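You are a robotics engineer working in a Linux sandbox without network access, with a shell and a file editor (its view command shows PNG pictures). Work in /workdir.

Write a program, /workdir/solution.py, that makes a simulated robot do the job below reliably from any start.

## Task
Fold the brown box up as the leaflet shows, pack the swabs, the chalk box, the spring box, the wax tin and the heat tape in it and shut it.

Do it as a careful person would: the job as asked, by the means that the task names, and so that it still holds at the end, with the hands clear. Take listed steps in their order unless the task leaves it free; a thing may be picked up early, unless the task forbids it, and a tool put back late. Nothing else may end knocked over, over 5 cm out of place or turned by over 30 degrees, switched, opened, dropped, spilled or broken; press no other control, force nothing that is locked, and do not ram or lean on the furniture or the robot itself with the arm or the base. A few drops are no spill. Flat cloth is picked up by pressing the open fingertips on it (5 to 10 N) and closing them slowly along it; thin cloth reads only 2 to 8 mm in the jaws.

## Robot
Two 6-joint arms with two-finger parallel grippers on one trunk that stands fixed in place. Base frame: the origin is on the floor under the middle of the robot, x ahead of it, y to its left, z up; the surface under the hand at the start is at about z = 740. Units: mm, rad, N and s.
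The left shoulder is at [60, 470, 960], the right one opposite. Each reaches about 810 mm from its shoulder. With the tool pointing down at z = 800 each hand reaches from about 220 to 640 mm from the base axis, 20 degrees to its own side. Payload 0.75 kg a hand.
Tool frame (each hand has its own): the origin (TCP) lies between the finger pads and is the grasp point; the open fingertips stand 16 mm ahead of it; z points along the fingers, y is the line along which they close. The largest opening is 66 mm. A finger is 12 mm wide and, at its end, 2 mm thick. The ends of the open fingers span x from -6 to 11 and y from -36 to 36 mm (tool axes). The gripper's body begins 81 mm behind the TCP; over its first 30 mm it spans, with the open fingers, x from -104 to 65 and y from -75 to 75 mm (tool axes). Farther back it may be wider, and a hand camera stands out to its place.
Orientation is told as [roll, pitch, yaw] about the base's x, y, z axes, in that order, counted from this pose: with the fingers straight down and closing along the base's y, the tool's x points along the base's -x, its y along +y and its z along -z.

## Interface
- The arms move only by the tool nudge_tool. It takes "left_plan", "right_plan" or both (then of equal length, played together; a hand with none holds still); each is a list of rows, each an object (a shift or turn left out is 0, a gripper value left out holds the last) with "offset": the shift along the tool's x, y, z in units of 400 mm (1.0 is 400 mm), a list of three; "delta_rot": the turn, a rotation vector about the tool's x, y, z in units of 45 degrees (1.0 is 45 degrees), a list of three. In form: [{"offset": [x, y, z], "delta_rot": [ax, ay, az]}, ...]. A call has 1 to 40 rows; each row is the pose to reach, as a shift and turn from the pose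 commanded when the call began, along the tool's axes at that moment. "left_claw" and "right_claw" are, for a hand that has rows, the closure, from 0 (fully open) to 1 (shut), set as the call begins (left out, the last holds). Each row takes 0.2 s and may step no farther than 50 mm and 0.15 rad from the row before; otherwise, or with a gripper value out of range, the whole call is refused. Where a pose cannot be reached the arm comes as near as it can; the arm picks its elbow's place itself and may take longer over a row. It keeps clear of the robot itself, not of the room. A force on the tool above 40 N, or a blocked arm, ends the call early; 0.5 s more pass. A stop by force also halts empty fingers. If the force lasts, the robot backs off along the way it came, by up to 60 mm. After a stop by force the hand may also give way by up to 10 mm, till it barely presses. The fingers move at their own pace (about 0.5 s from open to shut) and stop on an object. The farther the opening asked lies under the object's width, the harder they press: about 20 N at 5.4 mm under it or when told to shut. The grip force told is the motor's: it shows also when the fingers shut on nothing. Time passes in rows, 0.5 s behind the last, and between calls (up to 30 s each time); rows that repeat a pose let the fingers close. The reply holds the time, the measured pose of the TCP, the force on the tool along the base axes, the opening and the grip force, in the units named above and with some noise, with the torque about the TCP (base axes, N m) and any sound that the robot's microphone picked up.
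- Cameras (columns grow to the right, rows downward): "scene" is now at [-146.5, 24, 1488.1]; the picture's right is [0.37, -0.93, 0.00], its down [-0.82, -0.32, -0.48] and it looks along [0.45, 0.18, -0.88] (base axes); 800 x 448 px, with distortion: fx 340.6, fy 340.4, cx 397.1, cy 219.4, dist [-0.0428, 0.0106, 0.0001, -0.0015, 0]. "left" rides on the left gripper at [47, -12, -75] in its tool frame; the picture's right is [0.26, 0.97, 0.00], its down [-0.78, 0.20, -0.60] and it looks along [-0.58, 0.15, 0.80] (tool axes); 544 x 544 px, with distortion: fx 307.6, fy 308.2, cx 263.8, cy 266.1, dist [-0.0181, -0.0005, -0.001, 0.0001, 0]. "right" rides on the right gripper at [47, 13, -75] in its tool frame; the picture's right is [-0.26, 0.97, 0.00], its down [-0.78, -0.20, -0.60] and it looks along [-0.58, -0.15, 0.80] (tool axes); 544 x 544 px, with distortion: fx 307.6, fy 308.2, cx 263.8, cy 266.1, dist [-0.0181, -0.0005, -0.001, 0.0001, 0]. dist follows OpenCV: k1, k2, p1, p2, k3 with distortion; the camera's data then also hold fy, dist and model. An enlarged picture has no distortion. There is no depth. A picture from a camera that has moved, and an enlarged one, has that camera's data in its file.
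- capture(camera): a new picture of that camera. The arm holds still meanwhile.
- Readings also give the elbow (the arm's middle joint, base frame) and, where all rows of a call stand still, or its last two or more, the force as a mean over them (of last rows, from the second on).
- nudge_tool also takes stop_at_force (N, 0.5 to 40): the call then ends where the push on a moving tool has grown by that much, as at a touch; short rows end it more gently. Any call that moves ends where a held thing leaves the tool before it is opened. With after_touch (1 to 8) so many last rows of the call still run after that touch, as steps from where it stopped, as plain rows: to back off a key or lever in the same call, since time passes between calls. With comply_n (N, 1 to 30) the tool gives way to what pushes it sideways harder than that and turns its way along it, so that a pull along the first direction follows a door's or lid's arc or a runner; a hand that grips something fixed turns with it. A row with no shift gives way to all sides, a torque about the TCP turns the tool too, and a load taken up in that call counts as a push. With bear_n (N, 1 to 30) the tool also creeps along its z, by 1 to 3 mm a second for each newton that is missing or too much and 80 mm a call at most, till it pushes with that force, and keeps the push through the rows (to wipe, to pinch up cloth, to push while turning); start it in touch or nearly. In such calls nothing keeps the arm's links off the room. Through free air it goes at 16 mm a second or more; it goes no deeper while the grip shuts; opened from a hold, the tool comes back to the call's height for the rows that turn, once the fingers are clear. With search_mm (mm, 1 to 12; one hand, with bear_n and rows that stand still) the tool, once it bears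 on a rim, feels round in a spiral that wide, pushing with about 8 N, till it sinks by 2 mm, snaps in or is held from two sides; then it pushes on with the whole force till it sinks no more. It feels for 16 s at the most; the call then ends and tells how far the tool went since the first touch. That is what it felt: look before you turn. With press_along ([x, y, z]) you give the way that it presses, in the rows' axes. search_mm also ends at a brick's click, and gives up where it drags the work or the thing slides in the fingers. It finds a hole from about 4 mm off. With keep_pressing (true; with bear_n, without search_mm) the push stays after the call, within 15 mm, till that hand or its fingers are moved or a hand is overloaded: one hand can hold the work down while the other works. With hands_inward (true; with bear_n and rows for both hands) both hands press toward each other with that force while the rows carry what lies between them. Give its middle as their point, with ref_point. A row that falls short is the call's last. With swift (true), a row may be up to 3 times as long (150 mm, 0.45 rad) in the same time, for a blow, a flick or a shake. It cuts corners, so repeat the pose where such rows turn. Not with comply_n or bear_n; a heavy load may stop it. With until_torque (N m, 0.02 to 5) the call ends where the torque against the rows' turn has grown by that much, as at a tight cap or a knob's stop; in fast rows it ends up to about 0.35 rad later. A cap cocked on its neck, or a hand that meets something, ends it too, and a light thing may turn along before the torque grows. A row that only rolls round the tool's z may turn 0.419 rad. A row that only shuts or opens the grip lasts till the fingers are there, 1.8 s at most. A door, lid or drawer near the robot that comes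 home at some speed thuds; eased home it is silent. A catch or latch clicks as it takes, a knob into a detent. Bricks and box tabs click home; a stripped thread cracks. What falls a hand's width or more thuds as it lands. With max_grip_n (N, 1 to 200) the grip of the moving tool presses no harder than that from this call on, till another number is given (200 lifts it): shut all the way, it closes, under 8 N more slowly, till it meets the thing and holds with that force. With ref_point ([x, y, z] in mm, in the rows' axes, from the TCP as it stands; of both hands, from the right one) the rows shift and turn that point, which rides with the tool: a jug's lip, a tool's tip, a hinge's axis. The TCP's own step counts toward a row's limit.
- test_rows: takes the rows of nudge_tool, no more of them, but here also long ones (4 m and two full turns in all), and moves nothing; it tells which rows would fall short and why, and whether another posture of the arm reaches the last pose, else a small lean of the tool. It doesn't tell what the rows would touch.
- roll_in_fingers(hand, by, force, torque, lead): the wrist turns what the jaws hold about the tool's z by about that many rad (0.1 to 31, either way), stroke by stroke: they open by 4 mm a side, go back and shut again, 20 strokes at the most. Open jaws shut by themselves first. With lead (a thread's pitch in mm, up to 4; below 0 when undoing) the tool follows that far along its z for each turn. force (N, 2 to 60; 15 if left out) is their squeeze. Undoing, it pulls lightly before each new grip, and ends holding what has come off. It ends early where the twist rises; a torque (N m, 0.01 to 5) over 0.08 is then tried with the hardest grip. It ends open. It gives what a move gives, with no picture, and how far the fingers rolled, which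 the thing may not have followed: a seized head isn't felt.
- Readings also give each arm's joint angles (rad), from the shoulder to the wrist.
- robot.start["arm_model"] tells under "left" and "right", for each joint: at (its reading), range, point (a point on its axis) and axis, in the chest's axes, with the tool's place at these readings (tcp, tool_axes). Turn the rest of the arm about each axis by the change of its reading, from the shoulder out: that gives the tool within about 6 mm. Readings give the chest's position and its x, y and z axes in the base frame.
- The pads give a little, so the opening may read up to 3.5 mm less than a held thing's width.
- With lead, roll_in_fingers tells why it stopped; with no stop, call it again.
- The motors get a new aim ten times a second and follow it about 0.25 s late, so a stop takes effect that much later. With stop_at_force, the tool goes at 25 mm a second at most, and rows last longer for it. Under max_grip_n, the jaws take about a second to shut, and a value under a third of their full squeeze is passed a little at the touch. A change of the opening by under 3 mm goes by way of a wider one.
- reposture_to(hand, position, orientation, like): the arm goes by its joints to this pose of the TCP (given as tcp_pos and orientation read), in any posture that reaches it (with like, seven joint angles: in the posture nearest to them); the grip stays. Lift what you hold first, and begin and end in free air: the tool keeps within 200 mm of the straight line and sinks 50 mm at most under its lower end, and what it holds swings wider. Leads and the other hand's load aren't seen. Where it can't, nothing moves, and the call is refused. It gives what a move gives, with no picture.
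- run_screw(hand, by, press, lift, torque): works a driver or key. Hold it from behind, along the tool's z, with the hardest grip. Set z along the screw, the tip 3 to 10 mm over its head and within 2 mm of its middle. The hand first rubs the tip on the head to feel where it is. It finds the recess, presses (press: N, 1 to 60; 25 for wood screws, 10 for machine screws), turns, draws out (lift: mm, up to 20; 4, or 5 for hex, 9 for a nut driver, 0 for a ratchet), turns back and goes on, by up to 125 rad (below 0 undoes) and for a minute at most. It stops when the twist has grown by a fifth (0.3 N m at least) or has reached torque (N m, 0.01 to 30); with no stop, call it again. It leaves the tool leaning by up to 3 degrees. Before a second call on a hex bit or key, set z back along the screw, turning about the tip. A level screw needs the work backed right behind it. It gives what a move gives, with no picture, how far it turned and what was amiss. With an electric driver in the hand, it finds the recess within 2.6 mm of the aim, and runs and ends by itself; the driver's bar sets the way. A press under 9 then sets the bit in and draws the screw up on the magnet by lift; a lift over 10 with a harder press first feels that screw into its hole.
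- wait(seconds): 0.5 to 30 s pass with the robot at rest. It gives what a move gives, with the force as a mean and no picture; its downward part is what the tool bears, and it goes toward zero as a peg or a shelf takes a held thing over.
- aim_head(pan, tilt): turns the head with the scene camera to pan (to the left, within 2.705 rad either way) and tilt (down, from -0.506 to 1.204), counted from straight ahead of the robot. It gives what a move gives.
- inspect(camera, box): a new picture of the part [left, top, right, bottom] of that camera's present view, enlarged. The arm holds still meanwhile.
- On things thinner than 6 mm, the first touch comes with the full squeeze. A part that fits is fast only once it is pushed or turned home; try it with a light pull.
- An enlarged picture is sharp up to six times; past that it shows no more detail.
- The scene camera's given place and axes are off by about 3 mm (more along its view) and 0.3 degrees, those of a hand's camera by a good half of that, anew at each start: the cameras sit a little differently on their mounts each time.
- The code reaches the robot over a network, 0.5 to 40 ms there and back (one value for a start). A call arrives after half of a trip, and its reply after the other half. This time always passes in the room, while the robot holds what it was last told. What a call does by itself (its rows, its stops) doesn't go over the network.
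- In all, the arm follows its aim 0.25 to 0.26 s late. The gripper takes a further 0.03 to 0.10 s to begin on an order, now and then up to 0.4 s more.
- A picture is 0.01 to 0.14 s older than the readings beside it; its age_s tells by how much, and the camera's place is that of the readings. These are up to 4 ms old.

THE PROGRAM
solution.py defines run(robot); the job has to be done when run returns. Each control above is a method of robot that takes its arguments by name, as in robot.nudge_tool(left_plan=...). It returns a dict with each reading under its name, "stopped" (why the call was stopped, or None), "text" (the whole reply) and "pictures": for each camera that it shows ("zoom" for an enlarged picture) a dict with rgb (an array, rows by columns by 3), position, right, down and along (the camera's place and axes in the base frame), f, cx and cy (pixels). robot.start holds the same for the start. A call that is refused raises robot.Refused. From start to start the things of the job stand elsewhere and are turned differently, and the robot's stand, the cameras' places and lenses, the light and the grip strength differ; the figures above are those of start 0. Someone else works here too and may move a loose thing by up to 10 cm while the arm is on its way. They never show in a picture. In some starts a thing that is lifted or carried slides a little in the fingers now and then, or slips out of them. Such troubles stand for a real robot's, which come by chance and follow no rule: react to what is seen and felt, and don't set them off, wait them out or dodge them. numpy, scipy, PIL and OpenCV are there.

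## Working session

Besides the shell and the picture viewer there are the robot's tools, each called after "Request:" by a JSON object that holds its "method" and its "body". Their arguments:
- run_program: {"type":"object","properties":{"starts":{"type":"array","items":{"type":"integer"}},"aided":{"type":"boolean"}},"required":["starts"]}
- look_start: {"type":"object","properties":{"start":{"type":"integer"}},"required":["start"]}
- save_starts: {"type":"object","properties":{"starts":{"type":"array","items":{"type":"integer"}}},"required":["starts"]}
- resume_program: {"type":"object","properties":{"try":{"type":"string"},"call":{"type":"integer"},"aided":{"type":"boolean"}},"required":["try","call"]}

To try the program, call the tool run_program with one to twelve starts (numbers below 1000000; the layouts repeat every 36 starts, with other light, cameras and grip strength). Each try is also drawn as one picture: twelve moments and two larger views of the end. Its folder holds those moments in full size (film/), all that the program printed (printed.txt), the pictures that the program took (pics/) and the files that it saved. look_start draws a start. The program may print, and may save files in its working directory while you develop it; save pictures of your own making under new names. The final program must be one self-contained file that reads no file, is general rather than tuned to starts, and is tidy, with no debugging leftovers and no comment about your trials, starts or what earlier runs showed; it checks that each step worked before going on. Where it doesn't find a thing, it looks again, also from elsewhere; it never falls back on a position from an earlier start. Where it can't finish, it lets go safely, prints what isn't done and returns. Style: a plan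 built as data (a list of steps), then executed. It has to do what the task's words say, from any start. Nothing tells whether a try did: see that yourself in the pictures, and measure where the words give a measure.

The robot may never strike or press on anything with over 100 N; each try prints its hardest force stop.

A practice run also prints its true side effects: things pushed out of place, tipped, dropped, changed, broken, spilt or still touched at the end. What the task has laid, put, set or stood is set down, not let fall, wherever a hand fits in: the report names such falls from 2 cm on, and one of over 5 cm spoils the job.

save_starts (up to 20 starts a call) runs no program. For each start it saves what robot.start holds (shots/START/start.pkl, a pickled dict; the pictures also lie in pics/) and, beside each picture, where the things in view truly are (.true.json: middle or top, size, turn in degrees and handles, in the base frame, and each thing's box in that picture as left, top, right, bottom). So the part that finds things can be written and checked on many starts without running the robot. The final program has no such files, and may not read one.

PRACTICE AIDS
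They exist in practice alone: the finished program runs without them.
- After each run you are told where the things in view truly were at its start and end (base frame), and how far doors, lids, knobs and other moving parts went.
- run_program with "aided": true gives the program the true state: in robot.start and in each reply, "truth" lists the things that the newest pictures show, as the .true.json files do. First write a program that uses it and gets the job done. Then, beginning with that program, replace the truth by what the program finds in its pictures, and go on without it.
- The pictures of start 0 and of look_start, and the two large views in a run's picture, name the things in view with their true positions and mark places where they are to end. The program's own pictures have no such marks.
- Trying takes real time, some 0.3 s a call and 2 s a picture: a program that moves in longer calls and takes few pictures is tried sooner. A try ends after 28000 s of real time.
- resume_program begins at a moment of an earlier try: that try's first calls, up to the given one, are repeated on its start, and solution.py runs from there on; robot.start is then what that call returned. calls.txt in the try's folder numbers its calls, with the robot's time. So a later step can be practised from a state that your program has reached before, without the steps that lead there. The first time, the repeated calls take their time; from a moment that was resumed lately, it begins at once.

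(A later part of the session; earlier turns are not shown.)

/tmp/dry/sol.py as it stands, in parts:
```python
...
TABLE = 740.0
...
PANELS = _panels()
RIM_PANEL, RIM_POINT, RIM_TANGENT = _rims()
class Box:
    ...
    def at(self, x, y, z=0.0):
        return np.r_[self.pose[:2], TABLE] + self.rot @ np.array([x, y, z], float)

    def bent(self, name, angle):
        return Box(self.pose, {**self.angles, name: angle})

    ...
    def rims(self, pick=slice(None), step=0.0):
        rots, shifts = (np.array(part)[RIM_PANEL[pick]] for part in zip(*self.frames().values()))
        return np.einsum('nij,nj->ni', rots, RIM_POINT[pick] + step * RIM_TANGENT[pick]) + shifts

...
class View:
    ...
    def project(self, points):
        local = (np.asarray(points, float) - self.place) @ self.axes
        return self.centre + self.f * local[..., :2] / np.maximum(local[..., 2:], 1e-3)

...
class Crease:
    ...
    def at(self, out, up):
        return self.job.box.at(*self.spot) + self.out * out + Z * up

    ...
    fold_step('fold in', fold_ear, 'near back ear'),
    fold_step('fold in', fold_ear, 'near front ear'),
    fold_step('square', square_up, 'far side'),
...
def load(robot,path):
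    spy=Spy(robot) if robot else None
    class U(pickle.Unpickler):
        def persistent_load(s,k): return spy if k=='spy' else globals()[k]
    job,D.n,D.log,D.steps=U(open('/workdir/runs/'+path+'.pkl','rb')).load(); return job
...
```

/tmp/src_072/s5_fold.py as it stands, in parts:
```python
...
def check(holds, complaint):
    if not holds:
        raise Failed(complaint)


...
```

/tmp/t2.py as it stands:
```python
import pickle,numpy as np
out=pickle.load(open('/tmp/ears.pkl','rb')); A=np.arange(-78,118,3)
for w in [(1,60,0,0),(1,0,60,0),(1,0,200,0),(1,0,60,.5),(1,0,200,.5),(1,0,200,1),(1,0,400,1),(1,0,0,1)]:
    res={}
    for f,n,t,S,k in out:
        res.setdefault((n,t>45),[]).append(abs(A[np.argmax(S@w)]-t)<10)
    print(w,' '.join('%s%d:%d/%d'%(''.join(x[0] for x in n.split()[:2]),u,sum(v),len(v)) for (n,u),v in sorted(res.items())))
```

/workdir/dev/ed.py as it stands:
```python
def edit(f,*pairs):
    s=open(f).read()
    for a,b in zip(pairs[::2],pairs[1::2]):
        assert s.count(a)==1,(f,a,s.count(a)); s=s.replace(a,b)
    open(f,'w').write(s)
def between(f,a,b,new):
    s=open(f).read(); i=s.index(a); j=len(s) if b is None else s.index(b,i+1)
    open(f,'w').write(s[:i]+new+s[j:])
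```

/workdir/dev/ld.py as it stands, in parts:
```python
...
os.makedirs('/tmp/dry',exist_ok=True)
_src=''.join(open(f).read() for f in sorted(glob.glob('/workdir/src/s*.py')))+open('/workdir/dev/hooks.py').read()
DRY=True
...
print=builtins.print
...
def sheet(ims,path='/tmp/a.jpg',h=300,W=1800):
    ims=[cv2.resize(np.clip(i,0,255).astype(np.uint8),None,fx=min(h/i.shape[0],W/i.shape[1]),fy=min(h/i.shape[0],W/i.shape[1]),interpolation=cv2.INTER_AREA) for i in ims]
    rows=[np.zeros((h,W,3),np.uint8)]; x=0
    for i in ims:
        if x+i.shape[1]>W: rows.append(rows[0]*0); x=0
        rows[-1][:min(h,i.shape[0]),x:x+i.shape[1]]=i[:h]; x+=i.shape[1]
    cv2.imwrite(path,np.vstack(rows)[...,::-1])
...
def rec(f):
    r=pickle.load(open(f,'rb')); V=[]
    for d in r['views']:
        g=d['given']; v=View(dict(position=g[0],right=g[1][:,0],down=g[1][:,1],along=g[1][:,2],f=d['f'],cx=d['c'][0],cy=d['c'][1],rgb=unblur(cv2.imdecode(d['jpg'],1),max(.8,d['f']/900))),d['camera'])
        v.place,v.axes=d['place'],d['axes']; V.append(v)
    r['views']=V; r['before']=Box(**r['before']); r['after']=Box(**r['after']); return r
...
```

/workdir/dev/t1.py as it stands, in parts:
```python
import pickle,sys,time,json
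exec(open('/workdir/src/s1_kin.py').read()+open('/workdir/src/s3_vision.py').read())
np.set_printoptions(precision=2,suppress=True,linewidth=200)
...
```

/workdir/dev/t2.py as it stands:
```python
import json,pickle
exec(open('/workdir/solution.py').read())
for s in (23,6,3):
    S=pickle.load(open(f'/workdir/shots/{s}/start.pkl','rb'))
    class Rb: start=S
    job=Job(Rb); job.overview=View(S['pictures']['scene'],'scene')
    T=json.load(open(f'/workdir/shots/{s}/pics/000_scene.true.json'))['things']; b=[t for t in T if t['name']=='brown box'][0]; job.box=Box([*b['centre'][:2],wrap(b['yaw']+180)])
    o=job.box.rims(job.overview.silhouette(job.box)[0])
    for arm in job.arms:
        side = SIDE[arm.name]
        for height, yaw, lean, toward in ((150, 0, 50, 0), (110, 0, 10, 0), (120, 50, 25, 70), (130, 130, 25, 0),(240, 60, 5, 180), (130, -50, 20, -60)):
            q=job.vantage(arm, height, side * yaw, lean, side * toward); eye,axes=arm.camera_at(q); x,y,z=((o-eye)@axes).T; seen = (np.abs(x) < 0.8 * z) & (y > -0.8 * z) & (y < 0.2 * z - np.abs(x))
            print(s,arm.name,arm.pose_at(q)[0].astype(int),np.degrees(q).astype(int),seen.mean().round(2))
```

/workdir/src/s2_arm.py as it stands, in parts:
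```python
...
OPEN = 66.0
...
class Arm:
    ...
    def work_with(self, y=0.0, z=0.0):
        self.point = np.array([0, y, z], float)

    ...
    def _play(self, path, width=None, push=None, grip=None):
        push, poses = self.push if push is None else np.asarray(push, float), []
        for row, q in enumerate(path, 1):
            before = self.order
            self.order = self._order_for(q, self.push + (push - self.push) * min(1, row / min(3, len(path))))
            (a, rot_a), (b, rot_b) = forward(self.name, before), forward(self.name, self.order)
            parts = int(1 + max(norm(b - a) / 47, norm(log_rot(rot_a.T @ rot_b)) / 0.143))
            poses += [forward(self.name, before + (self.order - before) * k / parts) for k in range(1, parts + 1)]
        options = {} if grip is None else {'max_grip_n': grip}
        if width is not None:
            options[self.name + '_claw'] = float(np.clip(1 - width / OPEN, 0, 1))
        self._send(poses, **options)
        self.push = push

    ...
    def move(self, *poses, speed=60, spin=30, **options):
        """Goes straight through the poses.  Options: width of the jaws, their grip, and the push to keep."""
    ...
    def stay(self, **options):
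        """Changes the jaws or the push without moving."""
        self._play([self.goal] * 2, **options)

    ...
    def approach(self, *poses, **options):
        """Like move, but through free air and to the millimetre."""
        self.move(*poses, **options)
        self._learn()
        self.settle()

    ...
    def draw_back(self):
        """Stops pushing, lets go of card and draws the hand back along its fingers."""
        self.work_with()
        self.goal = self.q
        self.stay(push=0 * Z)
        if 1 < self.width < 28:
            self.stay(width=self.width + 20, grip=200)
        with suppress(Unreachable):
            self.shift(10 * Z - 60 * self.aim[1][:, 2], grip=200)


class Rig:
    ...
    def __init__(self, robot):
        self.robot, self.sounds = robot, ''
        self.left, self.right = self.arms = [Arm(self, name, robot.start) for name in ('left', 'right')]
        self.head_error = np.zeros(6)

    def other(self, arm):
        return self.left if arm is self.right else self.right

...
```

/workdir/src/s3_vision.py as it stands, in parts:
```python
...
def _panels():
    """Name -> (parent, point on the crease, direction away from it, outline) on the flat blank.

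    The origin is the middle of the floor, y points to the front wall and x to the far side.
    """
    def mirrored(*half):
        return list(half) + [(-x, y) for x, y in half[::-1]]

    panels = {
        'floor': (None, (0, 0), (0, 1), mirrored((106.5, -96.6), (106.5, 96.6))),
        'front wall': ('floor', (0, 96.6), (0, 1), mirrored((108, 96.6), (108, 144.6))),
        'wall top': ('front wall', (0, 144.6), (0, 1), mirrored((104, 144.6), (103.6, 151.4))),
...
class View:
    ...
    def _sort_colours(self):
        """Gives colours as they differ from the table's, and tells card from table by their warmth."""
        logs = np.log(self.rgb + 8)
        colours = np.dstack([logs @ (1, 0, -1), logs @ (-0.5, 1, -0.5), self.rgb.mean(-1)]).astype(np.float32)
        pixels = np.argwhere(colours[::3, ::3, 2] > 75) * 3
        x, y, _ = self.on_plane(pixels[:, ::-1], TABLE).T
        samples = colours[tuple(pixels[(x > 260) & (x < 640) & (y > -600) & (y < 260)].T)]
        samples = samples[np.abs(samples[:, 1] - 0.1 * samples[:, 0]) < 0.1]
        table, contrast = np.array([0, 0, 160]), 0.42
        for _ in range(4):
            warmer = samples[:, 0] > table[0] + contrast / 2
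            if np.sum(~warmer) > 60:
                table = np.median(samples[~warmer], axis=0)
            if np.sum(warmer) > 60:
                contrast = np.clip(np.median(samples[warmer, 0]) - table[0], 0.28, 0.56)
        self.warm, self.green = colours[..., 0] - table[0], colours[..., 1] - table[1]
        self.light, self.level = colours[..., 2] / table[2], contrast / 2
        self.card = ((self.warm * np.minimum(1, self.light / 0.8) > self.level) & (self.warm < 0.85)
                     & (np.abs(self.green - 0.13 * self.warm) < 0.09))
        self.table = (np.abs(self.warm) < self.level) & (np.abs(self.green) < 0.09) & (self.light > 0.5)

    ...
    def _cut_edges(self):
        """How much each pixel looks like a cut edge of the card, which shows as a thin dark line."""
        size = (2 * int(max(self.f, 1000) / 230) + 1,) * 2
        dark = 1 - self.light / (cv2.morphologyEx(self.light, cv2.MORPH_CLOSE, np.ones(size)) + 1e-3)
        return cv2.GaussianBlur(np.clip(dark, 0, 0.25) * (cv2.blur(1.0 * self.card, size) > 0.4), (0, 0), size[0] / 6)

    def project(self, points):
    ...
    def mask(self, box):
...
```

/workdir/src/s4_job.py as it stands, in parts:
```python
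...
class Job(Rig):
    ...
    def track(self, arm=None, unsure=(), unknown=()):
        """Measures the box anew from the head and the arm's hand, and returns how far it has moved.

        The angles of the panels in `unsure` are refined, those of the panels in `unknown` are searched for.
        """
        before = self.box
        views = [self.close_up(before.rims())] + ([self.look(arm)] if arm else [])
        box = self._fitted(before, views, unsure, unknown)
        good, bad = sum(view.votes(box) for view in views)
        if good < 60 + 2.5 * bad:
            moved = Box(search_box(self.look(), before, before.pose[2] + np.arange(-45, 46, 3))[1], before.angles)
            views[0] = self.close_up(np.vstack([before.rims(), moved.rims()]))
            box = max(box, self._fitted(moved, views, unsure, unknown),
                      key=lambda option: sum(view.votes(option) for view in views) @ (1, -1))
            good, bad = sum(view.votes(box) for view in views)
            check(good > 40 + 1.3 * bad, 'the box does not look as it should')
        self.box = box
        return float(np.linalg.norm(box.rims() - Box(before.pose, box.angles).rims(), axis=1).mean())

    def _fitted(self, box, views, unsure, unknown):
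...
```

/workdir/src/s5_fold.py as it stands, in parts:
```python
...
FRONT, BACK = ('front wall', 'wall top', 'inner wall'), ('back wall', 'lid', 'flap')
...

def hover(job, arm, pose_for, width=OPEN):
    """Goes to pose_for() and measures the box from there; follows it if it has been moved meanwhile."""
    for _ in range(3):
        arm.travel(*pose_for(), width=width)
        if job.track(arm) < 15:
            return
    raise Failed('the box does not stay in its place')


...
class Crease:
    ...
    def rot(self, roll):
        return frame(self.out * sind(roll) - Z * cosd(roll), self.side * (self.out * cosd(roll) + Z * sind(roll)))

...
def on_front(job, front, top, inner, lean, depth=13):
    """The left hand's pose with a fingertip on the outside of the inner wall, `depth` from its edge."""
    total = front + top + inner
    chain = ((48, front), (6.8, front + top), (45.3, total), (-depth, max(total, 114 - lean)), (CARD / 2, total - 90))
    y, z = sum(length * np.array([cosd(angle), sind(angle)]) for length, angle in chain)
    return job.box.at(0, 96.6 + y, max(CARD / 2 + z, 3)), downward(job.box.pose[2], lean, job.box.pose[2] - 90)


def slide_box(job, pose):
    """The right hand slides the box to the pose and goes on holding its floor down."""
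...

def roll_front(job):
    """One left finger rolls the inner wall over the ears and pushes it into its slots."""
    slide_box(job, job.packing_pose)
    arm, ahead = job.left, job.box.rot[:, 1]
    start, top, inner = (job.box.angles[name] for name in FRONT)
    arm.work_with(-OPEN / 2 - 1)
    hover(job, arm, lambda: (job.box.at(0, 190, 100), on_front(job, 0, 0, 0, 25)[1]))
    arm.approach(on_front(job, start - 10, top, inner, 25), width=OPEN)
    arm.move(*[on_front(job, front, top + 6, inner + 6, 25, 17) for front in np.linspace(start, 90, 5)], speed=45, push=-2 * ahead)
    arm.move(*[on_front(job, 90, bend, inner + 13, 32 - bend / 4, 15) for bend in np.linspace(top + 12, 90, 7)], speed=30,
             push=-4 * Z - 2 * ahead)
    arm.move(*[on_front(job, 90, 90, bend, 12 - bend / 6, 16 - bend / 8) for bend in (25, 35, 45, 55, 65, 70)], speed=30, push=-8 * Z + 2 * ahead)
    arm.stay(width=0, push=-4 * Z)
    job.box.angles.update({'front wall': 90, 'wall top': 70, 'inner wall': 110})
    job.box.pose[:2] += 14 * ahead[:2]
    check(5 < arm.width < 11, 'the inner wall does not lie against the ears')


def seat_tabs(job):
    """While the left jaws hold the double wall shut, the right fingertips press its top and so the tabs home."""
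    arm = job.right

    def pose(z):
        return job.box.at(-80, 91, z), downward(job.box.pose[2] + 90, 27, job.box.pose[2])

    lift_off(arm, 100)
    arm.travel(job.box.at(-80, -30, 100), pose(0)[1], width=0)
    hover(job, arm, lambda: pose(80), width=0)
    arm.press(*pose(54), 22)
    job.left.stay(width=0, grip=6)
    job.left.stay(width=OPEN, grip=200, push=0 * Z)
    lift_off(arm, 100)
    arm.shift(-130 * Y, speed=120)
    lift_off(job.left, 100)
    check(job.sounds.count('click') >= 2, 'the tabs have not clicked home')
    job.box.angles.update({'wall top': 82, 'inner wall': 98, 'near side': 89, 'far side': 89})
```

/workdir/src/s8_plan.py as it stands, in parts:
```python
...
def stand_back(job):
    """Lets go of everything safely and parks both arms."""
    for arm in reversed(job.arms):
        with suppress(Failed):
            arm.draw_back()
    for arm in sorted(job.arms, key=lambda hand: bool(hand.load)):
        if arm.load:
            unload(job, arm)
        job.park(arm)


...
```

```bash
cd /workdir && cat > /tmp/t.py <<'E'
import sys; sys.path.insert(0,'/workdir/dev')
from ld import *
ims=[]
for f in('073_start6/tr222','073_start3/tr181'):
    r=rec(f'/workdir/runs/{f}.pkl'); v=r['views'][0]; b=r['after']; own=RIM_PANEL==list(PANELS).index('near front ear')
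    c=v.project(b.at(-108,93,25)).astype(int); sl=np.s_[max(0,c[1]-90):c[1]+50,c[0]-110:c[0]+70]
    a=cv2.resize(v.rgb[sl],None,fx=3,fy=3); d=cv2.resize(np.dstack([v.cuts*1500]*3)[sl],None,fx=3,fy=3)
    for ang,col in((-15,(0,255,0)),(93,(255,0,0))):
        for p in (v.project(b.bent('near front ear',ang).rims(own))-(sl[1].start,sl[0].start)+.5)*3: cv2.circle(d,(int(p[0]),int(p[1])),1,col,-1)
    ims+=[a,d]
sheet(ims,h=340)
E
python3 /tmp/t.py
```

```text
(no output)
```

View /tmp/a.jpg

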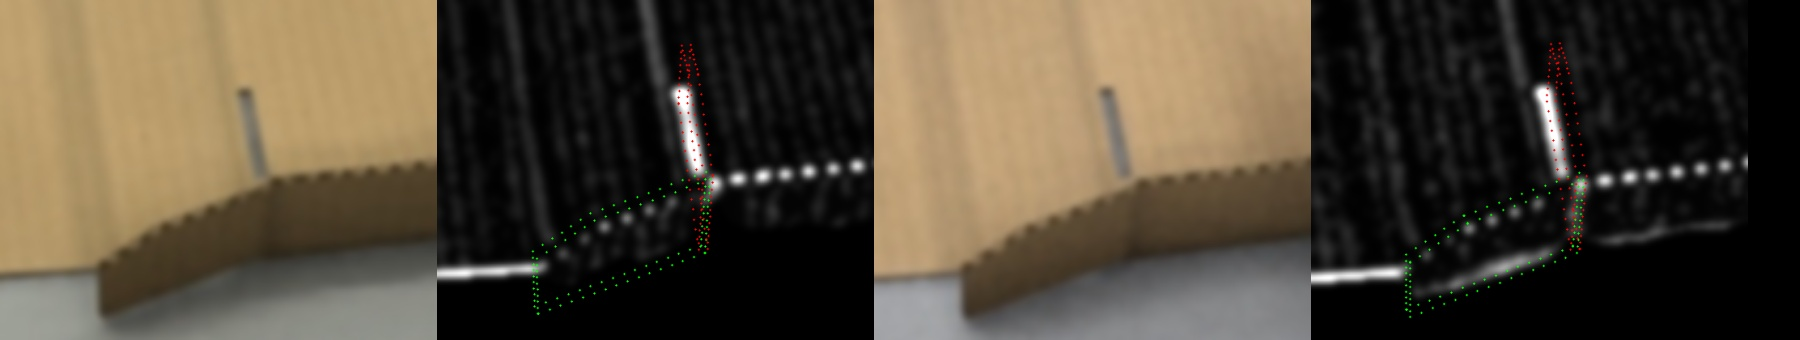

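```bash
cd /workdir && cat > /tmp/e.py <<'E'
import sys; sys.path.insert(0,'/workdir/dev')
from ed import *
edit('src/s3_vision.py','''        self.card = ((self.warm * np.minimum(1, self.light / 0.8) > self.level) & (self.warm < 0.85)
                     & (np.abs''','''        self.card = ((self.warm * np.clip(self.light / 0.8, 0.67, 1) > self.level) & (self.warm < 0.9)
                     & (self.light > 0.22) & (np.abs''',
'''        return cv2.GaussianBlur(np.clip(dark, 0, 0.25) * (cv2.blur(1.0 * self.card, size) > 0.4), (0, 0), size[0] / 6)
''','''        brown = cv2.erode(self.warm, np.ones((5, 5))) > 1.3 * self.level
        return cv2.GaussianBlur(np.clip(dark, 0, 0.25) * brown, (0, 0), size[0] / 6)
''')
E
python3 /tmp/e.py; cat > /tmp/t.py <<'E'
import sys; sys.path.insert(0,'/workdir/dev')
from ld import *
out=[]
for f in sorted(glob.glob('/workdir/runs/073_start*/tr*.pkl')):
    r=pickle.load(open(f,'rb'))
    if r['after']['angles']['near side']<85 or r['after']['angles']['front wall']>5: continue
    r=rec(f); b=r['after']; v=r['views'][0]
    for name in [n for n in PANELS if 'ear' in n.split()]:
        if r['truth'][name] is None: continue
        A=np.arange(-78,118,3); S=[]; own=RIM_PANEL==list(PANELS).index(name)
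        flat=np.percentile(v.light[v.card],70)
        for a in A:
            bb=b.bent(name,a); m=v.mask(bb)>0; sc=((v.place[2]-TABLE)/v.f)**2
            P=bb.rims(own); px=v.project(P); c=map_coordinates(v.cuts,px.T[::-1],order=1)
            mm=np.zeros(m.shape,np.uint8); R=bb.rims(); PX=v.project(R).astype(np.int32)
            for k in range(len(PANELS)):
                if np.ptp(R[RIM_PANEL==k,2])>35: cv2.fillConvexPoly(mm,cv2.convexHull(PX[RIM_PANEL==k]),1)
            mm=(mm>0)&v.card
            S.append(((int(v.card[m].sum())-int(v.table[m].sum()))*sc,c.sum(),c[P[:,2]>TABLE+15].sum(),np.clip((0.88-v.light[mm]/flat)/.08,-1,1).sum()*sc))
        out.append((f[-17:],name,r['truth'][name],np.array(S),len(r['views'])))
pickle.dump(out,open('/tmp/ears.pkl','wb')); print(len(out))
E
python3 /tmp/t.py; python3 /tmp/t2.py
```

```text
242
(1, 60, 0, 0) fb0:22/24 fb1:22/25 ff0:51/51 ff1:17/17 nb0:12/12 nb1:47/47 nf0:27/27 nf1:39/39
(1, 0, 60, 0) fb0:22/24 fb1:17/25 ff0:51/51 ff1:17/17 nb0:12/12 nb1:47/47 nf0:27/27 nf1:39/39
(1, 0, 200, 0) fb0:22/24 fb1:6/25 ff0:51/51 ff1:17/17 nb0:12/12 nb1:47/47 nf0:27/27 nf1:39/39
(1, 0, 60, 0.5) fb0:22/24 fb1:18/25 ff0:51/51 ff1:12/17 nb0:12/12 nb1:43/47 nf0:27/27 nf1:39/39
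(1, 0, 200, 0.5) fb0:22/24 fb1:16/25 ff0:50/51 ff1:17/17 nb0:12/12 nb1:47/47 nf0:27/27 nf1:39/39
(1, 0, 200, 1) fb0:22/24 fb1:18/25 ff0:50/51 ff1:16/17 nb0:12/12 nb1:47/47 nf0:27/27 nf1:39/39
(1, 0, 400, 1) fb0:16/24 fb1:12/25 ff0:41/51 ff1:17/17 nb0:12/12 nb1:47/47 nf0:27/27 nf1:39/39
(1, 0, 0, 1) fb0:22/24 fb1:17/25 ff0:51/51 ff1:0/17 nb0:12/12 nb1:32/47 nf0:27/27 nf1:17/39
```

```bash
cd /workdir && cat > /tmp/e.py <<'E'
import sys; sys.path.insert(0,'/workdir/dev')
from ed import *
edit('src/s2_arm.py','''        if 1 < self.width < 28:
            self.stay(width=self.width + 20, grip=200)
''','''        if 1 < self.width < 30 and not self.load:
            self.stay(width=OPEN, grip=200)
''',
'''        push, poses = self.push if push is None else np.asarray(push, float), []
''','''        push, poses = self.push if push is None else np.asarray(push, float), []
        self.rig.busy = self
''',
'''        self.head_error = np.zeros(6)
''','''        self.head_error, self.busy = np.zeros(6), self.right
''')
edit('src/s8_plan.py','for arm in reversed(job.arms):','for arm in (job.busy, job.other(job.busy)):')
edit('src/s4_job.py',"box = max(box, self._fitted(moved","box = max(before, box, self._fitted(moved")
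edit('src/s5_fold.py','def hover(job, arm, pose_for, width=OPEN):','def hover(job, arm, pose_for, width=OPEN, unsure=()):',
'if job.track(arm) < 15','if job.track(arm, unsure) < 15')
between('src/s5_fold.py','def roll_front(','def seat_tabs(','''def roll_front(job):
    """One left finger rolls the inner wall over the ears; then the jaws press it against them."""
    slide_box(job, job.packing_pose)
    arm, ahead, width = job.left, job.box.rot[:, 1], 50
    arm.work_with(-width / 2 - 1)
    hover(job, arm, lambda: (job.box.at(0, 190, 100), on_front(job, 0, 0, 0, 25)[1]), width, FRONT)
    start, top, inner = (job.box.angles[name] for name in FRONT)
    arm.approach(on_front(job, start - 10, top, inner, 25))
    arm.move(*[on_front(job, front, top + 6, inner + 6, 25, 17) for front in np.linspace(start, 90, 5)],
             speed=45, push=-2 * ahead)
    arm.move(*[on_front(job, 90, bend, inner + 13, 32 - bend / 4, 15) for bend in np.linspace(top + 12, 90, 7)],
             speed=30, push=-4 * Z - 2 * ahead)
    arm.move(*[on_front(job, 90, 90, bend, 12 - bend / 6, 16 - bend / 8) for bend in (25, 35, 45, 55, 65, 70)],
             speed=30, push=-8 * Z + 2 * ahead)
    arm.work_with()
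    for lean in (0, 9, 0, 12, 0, 14, 0):
        arm.move((job.box.at(0, 92, 13), on_front(job, 0, 0, 0, lean)[1]), width=0, push=0 * Z)
        if arm.width < 11 and not lean:
            break
    check(5 < arm.width < 11, 'the inner wall does not lie against the ears')
    arm.stay(push=-4 * Z)
    job.box.angles.update(zip(FRONT, (90, 70, 110)))


''')
E
python3 /tmp/e.py && sh mk.sh && sh dev/dryall.sh 23
```

```text
23: wa:l0.0 he:l0.0 sw:l12.0 ch:l22.1 sp:. sp:. sp:l12.0 wa:l22.0 he:l0.1  dry ok 995 s 0 views 
```

Request:
{"method": "run_program", "body": {"starts": [23,6,22,3], "aided": true}}

```text
start 23: the program ran to its end; ended at 1032 s after 636 calls; force stops 2, the hardest at 40 N; side effects: none; picture: runs/074_start23/film.png
truly, at the start (base frame, mm): brown box middle [437.0, -215.0, 741.0], turned -172.0 degrees; swabs middle [480.0, 182.0, 750.0], turned 115.0 degrees; brown box inside top [438.0, -217.0, 743.0], turned -172.0 degrees; chalk box middle [384.0, 276.0, 749.0], turned -116.0 degrees; spring box middle [562.0, 44.0, 750.0], turned -142.0 degrees; wax tin middle [440.0, 73.0, 750.0], turned 112.0 degrees; heat tape middle [288.0, 33.0, 749.0], turned 78.0 degrees; brown box right front ear middle [290.0, -113.0, 741.0], turned to -0.0 degrees (shut 90.0, open 0.0); brown box front wall middle [420.0, -96.0, 741.0], turned to -0.0 degrees (shut 90.0, open 0.0); brown box wall top middle [416.0, -69.0, 741.0], turned to -0.0 degrees (shut 90.0, open 0.0); brown box right side middle [308.0, -234.0, 741.0], turned to 0.0 degrees (shut 90.0, open 0.0); brown box inner wall middle [412.0, -42.0, 741.0], turned to 0.0 degrees (shut 90.0, open 0.0); brown box left front ear middle [549.0, -75.0, 741.0], turned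 to -0.0 degrees (shut 90.0, open 0.0); brown box right back ear middle [326.0, -353.0, 741.0], turned to 0.0 degrees (shut 90.0, open 0.0); brown box back wall middle [455.0, -335.0, 741.0], turned to -0.0 degrees (shut 90.0, open 0.0); brown box left side middle [567.0, -196.0, 741.0], turned to 0.0 degrees (shut 90.0, open 0.0)
truly, at the end (base frame, mm): brown box middle [407.0, -121.0, 741.0], turned 178.0 degrees; swabs middle [480.0, 182.0, 750.0], turned 115.0 degrees; brown box inside top [407.0, -123.0, 743.0], turned 178.0 degrees; chalk box middle [384.0, 276.0, 749.0], turned -116.0 degrees; spring box middle [562.0, 44.0, 750.0], turned -142.0 degrees; wax tin middle [293.0, 309.0, 750.0], turned 168.0 degrees; heat tape middle [293.0, 202.0, 749.0], turned 127.0 degrees; brown box wall top middle [410.0, -28.0, 790.0], turned to 83.6 degrees (shut 90.0, open 0.0); brown box front wall middle [410.0, -25.0, 766.0], turned to 89.4 degrees (shut 90.0, open 0.0); brown box inner wall middle [410.0, -32.0, 767.0], turned to 95.5 degrees (shut 90.0, open 0.0); brown box right front ear middle [333.0, -26.0, 765.0], turned to 89.6 degrees (shut 90.0, open 0.0); brown box left side middle [514.0, -124.0, 766.0], turned to 89.2 degrees (shut 90.0, open 0.0); brown box right side middle [301.0, -118.0, 766.0], turned to 90.2 degrees (shut 90.0, open 0.0); brown box left back ear middle [484.0, -217.0, 766.0], turned to 89.1 degrees (shut 90.0, open 0.0); brown box right back ear middle [325.0, -213.0, 765.0], turned to 89.1 degrees (shut 90.0, open 0.0); brown box back wall middle [404.0, -239.0, 753.0], turned to 27.3 degrees (shut 90.0, open 0.0)
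truly, parts that move: brown box right front ear turns from 90 (shut) to 0 (open) degrees: -0 at the start, -47.5 to 155.4 on the way, 89.6 at the end; brown box front wall turns from 90 (shut) to 0 (open) degrees: -0 at the start, -2.4 to 90.7 on the way, 89.4 at the end; brown box wall top turns from 90 (shut) to 0 (open) degrees: -0 at the start, -0.3 to 98 on the way, 83.6 at the end; brown box right side turns from 90 (shut) to 0 (open) degrees: 0 at the start, 0 to 153.2 on the way, 90.2 at the end; brown box inner wall turns from 90 (shut) to 0 (open) degrees: 0 at the start, 0 to 110.5 on the way, 95.5 at the end; brown box left front ear turns from 90 (shut) to 0 (open) degrees: -0 at the start, -32.3 to 148.8 on the way, 89.6 at the end; brown box right back ear turns from 90 (shut) to 0 (open) degrees: 0 at the start, -48 to 154.9 on the way, 89.1 at the end; brown box back wall turns from 90 (shut) to 0 (open) degrees: -0 at the start, -1.7 to 29.9 on the way, 27.3 at the end
Could not fold up the front wall: a move ended early: stopped in row 12 (right hand): the force on the tool passed its limit at 40 N (the readings are
Could not press its tabs into the slots: a move ended early: out of reach.
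Could not press its tabs into the slots: a move ended early: stopped in row 2 (left hand): the force on the tool passed its limit at 40 N (the reading
Could not fold up the back wall: the front wall is not between the jaws.
Could not fold up the back wall: the flap does not come up.
Could not fold in the near wing: a move ended early: out of reach.
Could not fold in the near wing: the front wall is not between the jaws.
Could not fold in the near wing: the right hand cannot reach [ 247. -444.  830.].
Could not fold in the near wing: the right hand cannot reach [ 246. -452.  829.].
FAILED 16 fold in the near wing B405,-104,741,-1 t0 nS=90 fS=89 FW=90 WT=84 IW=96 nF=90 fF=90 nB=89 fB=89

start 6: the program ran to its end; ended at 1340 s after 793 calls; force stops 0; side effects: none; picture: runs/074_start6/film.png
truly, at the start (base frame, mm): brown box middle [511.0, -368.0, 741.0], turned 179.0 degrees; swabs middle [546.0, 244.0, 750.0], turned 72.0 degrees; brown box inside top [511.0, -370.0, 743.0], turned 179.0 degrees; chalk box middle [525.0, 72.0, 749.0], turned -112.0 degrees; spring box middle [344.0, 145.0, 750.0], turned -102.0 degrees; wax tin middle [317.0, 16.0, 750.0], turned 88.0 degrees; heat tape middle [425.0, 78.0, 749.0], turned -98.0 degrees; brown box right front ear middle [382.0, -245.0, 741.0], turned to -0.0 degrees (shut 90.0, open 0.0); brown box inner wall middle [513.0, -193.0, 741.0], turned to 0.0 degrees (shut 90.0, open 0.0); brown box wall top middle [513.0, -220.0, 741.0], turned to -0.0 degrees (shut 90.0, open 0.0); brown box front wall middle [513.0, -248.0, 741.0], turned to -0.0 degrees (shut 90.0, open 0.0); brown box right side middle [380.0, -367.0, 741.0], turned to 0.0 degrees (shut 90.0, open 0.0); brown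 box left front ear middle [643.0, -247.0, 741.0], turned to -0.0 degrees (shut 90.0, open 0.0); brown box right back ear middle [379.0, -487.0, 741.0], turned to 0.0 degrees (shut 90.0, open 0.0); brown box left side middle [642.0, -370.0, 741.0], turned to 0.0 degrees (shut 90.0, open 0.0); brown box back wall middle [510.0, -489.0, 741.0], turned to -0.0 degrees (shut 90.0, open 0.0)
truly, at the end (base frame, mm): brown box middle [390.0, -97.0, 741.0], turned 180.0 degrees; swabs middle [386.0, -73.0, 753.0], turned 98.0 degrees; brown box inside top [390.0, -99.0, 743.0], turned 180.0 degrees; chalk box middle [464.0, 242.0, 749.0], turned 60.0 degrees; spring box middle [344.0, 145.0, 750.0], turned -102.0 degrees; wax tin middle [508.0, 156.0, 750.0], turned 157.0 degrees; heat tape middle [359.0, 245.0, 749.0], turned -47.0 degrees; brown box lid flap middle [389.0, -405.0, 831.0], turned to 98.0 degrees (shut 90.0, open 0.0); brown box lid middle [389.0, -326.0, 786.0], turned to -2.7 degrees (shut 90.0, open 0.0); brown box right lid wing middle [284.0, -323.0, 804.0], turned to 82.1 degrees (shut 90.0, open 0.0); brown box left lid wing middle [493.0, -324.0, 804.0], turned to 82.8 degrees (shut 90.0, open 0.0); cross bar middle [402.0, 555.0, 749.0], turned 1.0 degrees; baby sleeve middle [421.0, 623.0, 746.0], turned -91.0 degrees; spacer block middle [575.0, 558.0, 751.0], turned -3.0 degrees; brown box back wall middle [389.0, -216.0, 750.0], turned to 20.2 degrees (shut 90.0, open 0.0); brown box right back ear middle [310.0, -190.0, 766.0], turned to 89.2 degrees (shut 90.0, open 0.0)
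truly, parts that move: brown box right front ear turns from 90 (shut) to 0 (open) degrees: -0 at the start, -39.7 to 153.3 on the way, 89.6 at the end; brown box inner wall turns from 90 (shut) to 0 (open) degrees: 0 at the start, 0 to 108.1 on the way, 95.1 at the end; brown box wall top turns from 90 (shut) to 0 (open) degrees: -0 at the start, -0.2 to 98 on the way, 84 at the end; brown box front wall turns from 90 (shut) to 0 (open) degrees: -0 at the start, -4.1 to 90.6 on the way, 89.4 at the end; brown box right side turns from 90 (shut) to 0 (open) degrees: 0 at the start, 0 to 151.4 on the way, 89.8 at the end; brown box left front ear turns from 90 (shut) to 0 (open) degrees: -0 at the start, -34.1 to 147.7 on the way, 89.6 at the end; brown box right back ear turns from 90 (shut) to 0 (open) degrees: 0 at the start, -40.2 to 154.3 on the way, 89.2 at the end; brown box left side turns from 90 (shut) to 0 (open) degrees: 0 at the start, 0 to 150.3 on the way, 89.6 at the end
Could not press its tabs into the slots: a move ended early: out of reach.
Could not fold up the back wall: the front wall is not between the jaws.
Could not fold up the back wall: the front wall is not between the jaws.
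Could not fold up the back wall: the front wall is not between the jaws.
Could not pack the chalk box: there is no way to pack the chalk box.
Could not pack the chalk box: there is no way to pack the chalk box.
Could not pack the chalk box: there is no way to pack the chalk box.
Could not pack the chalk box: there is no way to pack the chalk box.
FAILED 21 pack the chalk box B390,-97,741,0 t0 FW=89 WT=84 IW=95 nF=90 fF=90 lid=-3 flap=98 nW=82 fW=83

start 22: the program ran to its end; ended at 1445 s after 852 calls; force stops 0; side effects: none; picture: runs/074_start22/film.png
truly, at the start (base frame, mm): brown box middle [547.0, -291.0, 741.0], turned -177.0 degrees; swabs middle [359.0, -3.0, 750.0], turned -63.0 degrees; brown box inside top [547.0, -293.0, 743.0], turned -177.0 degrees; chalk box middle [537.0, 205.0, 749.0], turned -123.0 degrees; spring box middle [558.0, -19.0, 750.0], turned -86.0 degrees; wax tin middle [419.0, 100.0, 750.0], turned 165.0 degrees; heat tape middle [644.0, 157.0, 749.0], turned 32.0 degrees; brown box right front ear middle [409.0, -177.0, 741.0], turned to -0.0 degrees (shut 90.0, open 0.0); brown box right side middle [416.0, -299.0, 741.0], turned to 0.0 degrees (shut 90.0, open 0.0); brown box front wall middle [539.0, -171.0, 741.0], turned to -0.0 degrees (shut 90.0, open 0.0); brown box right back ear middle [424.0, -419.0, 741.0], turned to 0.0 degrees (shut 90.0, open 0.0); brown box wall top middle [538.0, -144.0, 741.0], turned to -0.0 degrees (shut 90.0, open 0.0); brown box inner wall middle [536.0, -117.0, 741.0], turned to 0.0 degrees (shut 90.0, open 0.0); brown box back wall middle [554.0, -412.0, 741.0], turned to -0.0 degrees (shut 90.0, open 0.0); brown box left front ear middle [669.0, -161.0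, 741.0], turned to -0.0 degrees (shut 90.0, open 0.0); brown box left side middle [677.0, -284.0, 741.0], turned to 0.0 degrees (shut 90.0, open 0.0)
truly, at the end (base frame, mm): brown box middle [412.0, -50.0, 741.0], turned -178.0 degrees; swabs middle [402.0, -27.0, 753.0], turned -80.0 degrees; brown box inside top [412.0, -52.0, 743.0], turned -178.0 degrees; chalk box middle [468.0, -17.0, 752.0], turned -178.0 degrees; spring box middle [365.0, -102.0, 753.0], turned -88.0 degrees; wax tin middle [371.0, 268.0, 750.0], turned 124.0 degrees; heat tape middle [644.0, 157.0, 749.0], turned 32.0 degrees; brown box lid flap middle [422.0, -361.0, 822.0], turned to 98.3 degrees (shut 90.0, open 0.0); brown box right lid wing middle [315.0, -282.0, 800.0], turned to 83.4 degrees (shut 90.0, open 0.0); cross bar middle [452.0, 555.0, 749.0], turned 1.0 degrees; brown box lid middle [419.0, -280.0, 781.0], turned to -8.3 degrees (shut 90.0, open 0.0); brown box left lid wing middle [523.0, -275.0, 800.0], turned to 83.6 degrees (shut 90.0, open 0.0); baby sleeve middle [471.0, 623.0, 746.0], turned -91.0 degrees; spacer block middle [625.0, 558.0, 751.0], turned -3.0 degrees; brown box back wall middle [416.0, -169.0, 751.0], turned to 22.1 degrees (shut 90.0, open 0.0); brown box right back ear middle [335.0, -146.0, 766.0], turned to 89.0 degrees (shut 90.0, open 0.0)
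truly, parts that move: brown box right front ear turns from 90 (shut) to 0 (open) degrees: -0 at the start, -33.1 to 154 on the way, 89.6 at the end; brown box right side turns from 90 (shut) to 0 (open) degrees: 0 at the start, -0.6 to 149.6 on the way, 89 at the end; brown box front wall turns from 90 (shut) to 0 (open) degrees: -0 at the start, -3 to 90.5 on the way, 89.4 at the end; brown box right back ear turns from 90 (shut) to 0 (open) degrees: 0 at the start, -33.6 to 153.3 on the way, 89 at the end; brown box wall top turns from 90 (shut) to 0 (open) degrees: -0 at the start, -0.3 to 97.4 on the way, 85.3 at the end; brown box inner wall turns from 90 (shut) to 0 (open) degrees: 0 at the start, -0.2 to 109.8 on the way, 93.8 at the end; brown box back wall turns from 90 (shut) to 0 (open) degrees: -0 at the start, -1.4 to 22.2 on the way, 22.1 at the end; brown box left front ear turns from 90 (shut) to 0 (open) degrees: -0 at the start, -66.3 to 153.6 on the way, 89.6 at the end
Could not fold up the back wall: the front wall is not between the jaws.
Could not pack the spring box: the left hand cannot reach [370. -20. 950.].
Could not pack the wax tin: there is no way to pack the wax tin.
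Could not pack the wax tin: there is no way to pack the wax tin.
Could not pack the wax tin: there is no way to pack the wax tin.
Could not pack the wax tin: there is no way to pack the wax tin.
FAILED 23 pack the wax tin B412,-50,741,2 t0 FW=89 WT=85 IW=94 nF=90 fF=90 lid=-8 flap=98 nW=83

start 3: the program ran to its end; ended at 721 s after 427 calls; force stops 0; side effects: none; picture: runs/074_start3/film.png
truly, at the start (base frame, mm): brown box middle [448.0, -107.0, 741.0], turned 146.0 degrees; swabs middle [503.0, 284.0, 750.0], turned 86.0 degrees; brown box inside top [447.0, -108.0, 743.0], turned 146.0 degrees; chalk box middle [270.0, 243.0, 749.0], turned -83.0 degrees; spring box middle [357.0, 202.0, 750.0], turned 147.0 degrees; wax tin middle [466.0, 148.0, 750.0], turned -44.0 degrees; heat tape middle [602.0, 136.0, 749.0], turned 83.0 degrees; brown box right side middle [340.0, -33.0, 741.0], turned to 0.0 degrees (shut 90.0, open 0.0); brown box right back ear middle [272.0, -132.0, 741.0], turned to 0.0 degrees (shut 90.0, open 0.0); brown box right front ear middle [410.0, 68.0, 741.0], turned to -0.0 degrees (shut 90.0, open 0.0); brown box back wall middle [380.0, -207.0, 741.0], turned to -0.0 degrees (shut 90.0, open 0.0); brown box front wall middle [516.0, -7.0, 741.0], turned to -0.0 degrees (shut 90.0, open 0.0); brown box wall top middle [532.0, 15.0, 741.0], turned to -0.0 degrees (shut 90.0, open 0.0); brown box inner wall middle [547.0, 37.0, 741.0], turned to 0.0 degrees (shut 90.0, open 0.0); brown box right lid wing middle [213.0, -236.0, 741.0], turned to 0.0 degrees (shut 90.0, open 0.0); brown box left side middle [556.0, -181.0, 741.0], turned to 0.0 degrees (shut 90.0, open 0.0)
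truly, at the end (base frame, mm): brown box middle [375.0, -41.0, 741.0], turned -178.0 degrees; swabs middle [503.0, 284.0, 750.0], turned 86.0 degrees; brown box inside top [375.0, -42.0, 743.0], turned -178.0 degrees; chalk box middle [270.0, 243.0, 749.0], turned -83.0 degrees; spring box middle [357.0, 202.0, 750.0], turned 147.0 degrees; wax tin middle [341.0, 330.0, 750.0], turned 4.0 degrees; heat tape middle [602.0, 136.0, 749.0], turned 83.0 degrees; brown box lid flap middle [389.0, -388.0, 742.0], turned to 0.0 degrees (shut 90.0, open 0.0); cross bar middle [352.0, 655.0, 749.0], turned 1.0 degrees; brown box lid middle [385.0, -277.0, 741.0], turned to 0.0 degrees (shut 90.0, open 0.0); brown box right lid wing middle [264.0, -285.0, 742.0], turned to 0.4 degrees (shut 90.0, open 0.0); spacer block middle [525.0, 658.0, 751.0], turned -3.0 degrees; brown box left lid wing middle [505.0, -275.0, 742.0], turned to 0.4 degrees (shut 90.0, open 0.0); baby sleeve middle [371.0, 723.0, 746.0], turned -91.0 degrees; brown box back wall middle [380.0, -161.0, 741.0], turned to -0.0 degrees (shut 90.0, open 0.0); brown box right back ear middle [299.0, -137.0, 765.0], turned to 89.4 degrees (shut 90.0, open 0.0)
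truly, parts that move: brown box right side turns from 90 (shut) to 0 (open) degrees: 0 at the start, 0 to 155 on the way, 90.6 at the end; brown box right back ear turns from 90 (shut) to 0 (open) degrees: 0 at the start, -54.3 to 155.2 on the way, 89.4 at the end; brown box right front ear turns from 90 (shut) to 0 (open) degrees: -0 at the start, -53.9 to 155 on the way, 90.7 at the end; brown box back wall turns from 90 (shut) to 0 (open) degrees: -0 at the start, -0.6 to 0.3 on the way, -0 at the end; brown box front wall turns from 90 (shut) to 0 (open) degrees: -0 at the start, -2.6 to 90.7 on the way, 51.5 at the end; brown box wall top turns from 90 (shut) to 0 (open) degrees: -0 at the start, -0.2 to 60 on the way, 33.7 at the end; brown box inner wall turns from 90 (shut) to 0 (open) degrees: 0 at the start, 0 to 134.9 on the way, 74.8 at the end; brown box right lid wing turns from 90 (shut) to 0 (open) degrees: 0 at the start, 0 to 0.6 on the way, 0.4 at the end
Could not fold up the front wall: the front wall does not stay up.
Could not press its tabs into the slots: a move ended early: out of reach.
Could not press its tabs into the slots: the tabs have not clicked home.
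Could not press its tabs into the slots: the tabs have not clicked home.
Could not press its tabs into the slots: a move ended early: out of reach.
FAILED 13 press its tabs into the slots B379,-45,741,2 t0 nS=91 fS=90 FW=53 WT=37 IW=86 nF=91 fF=90 nB=89
```

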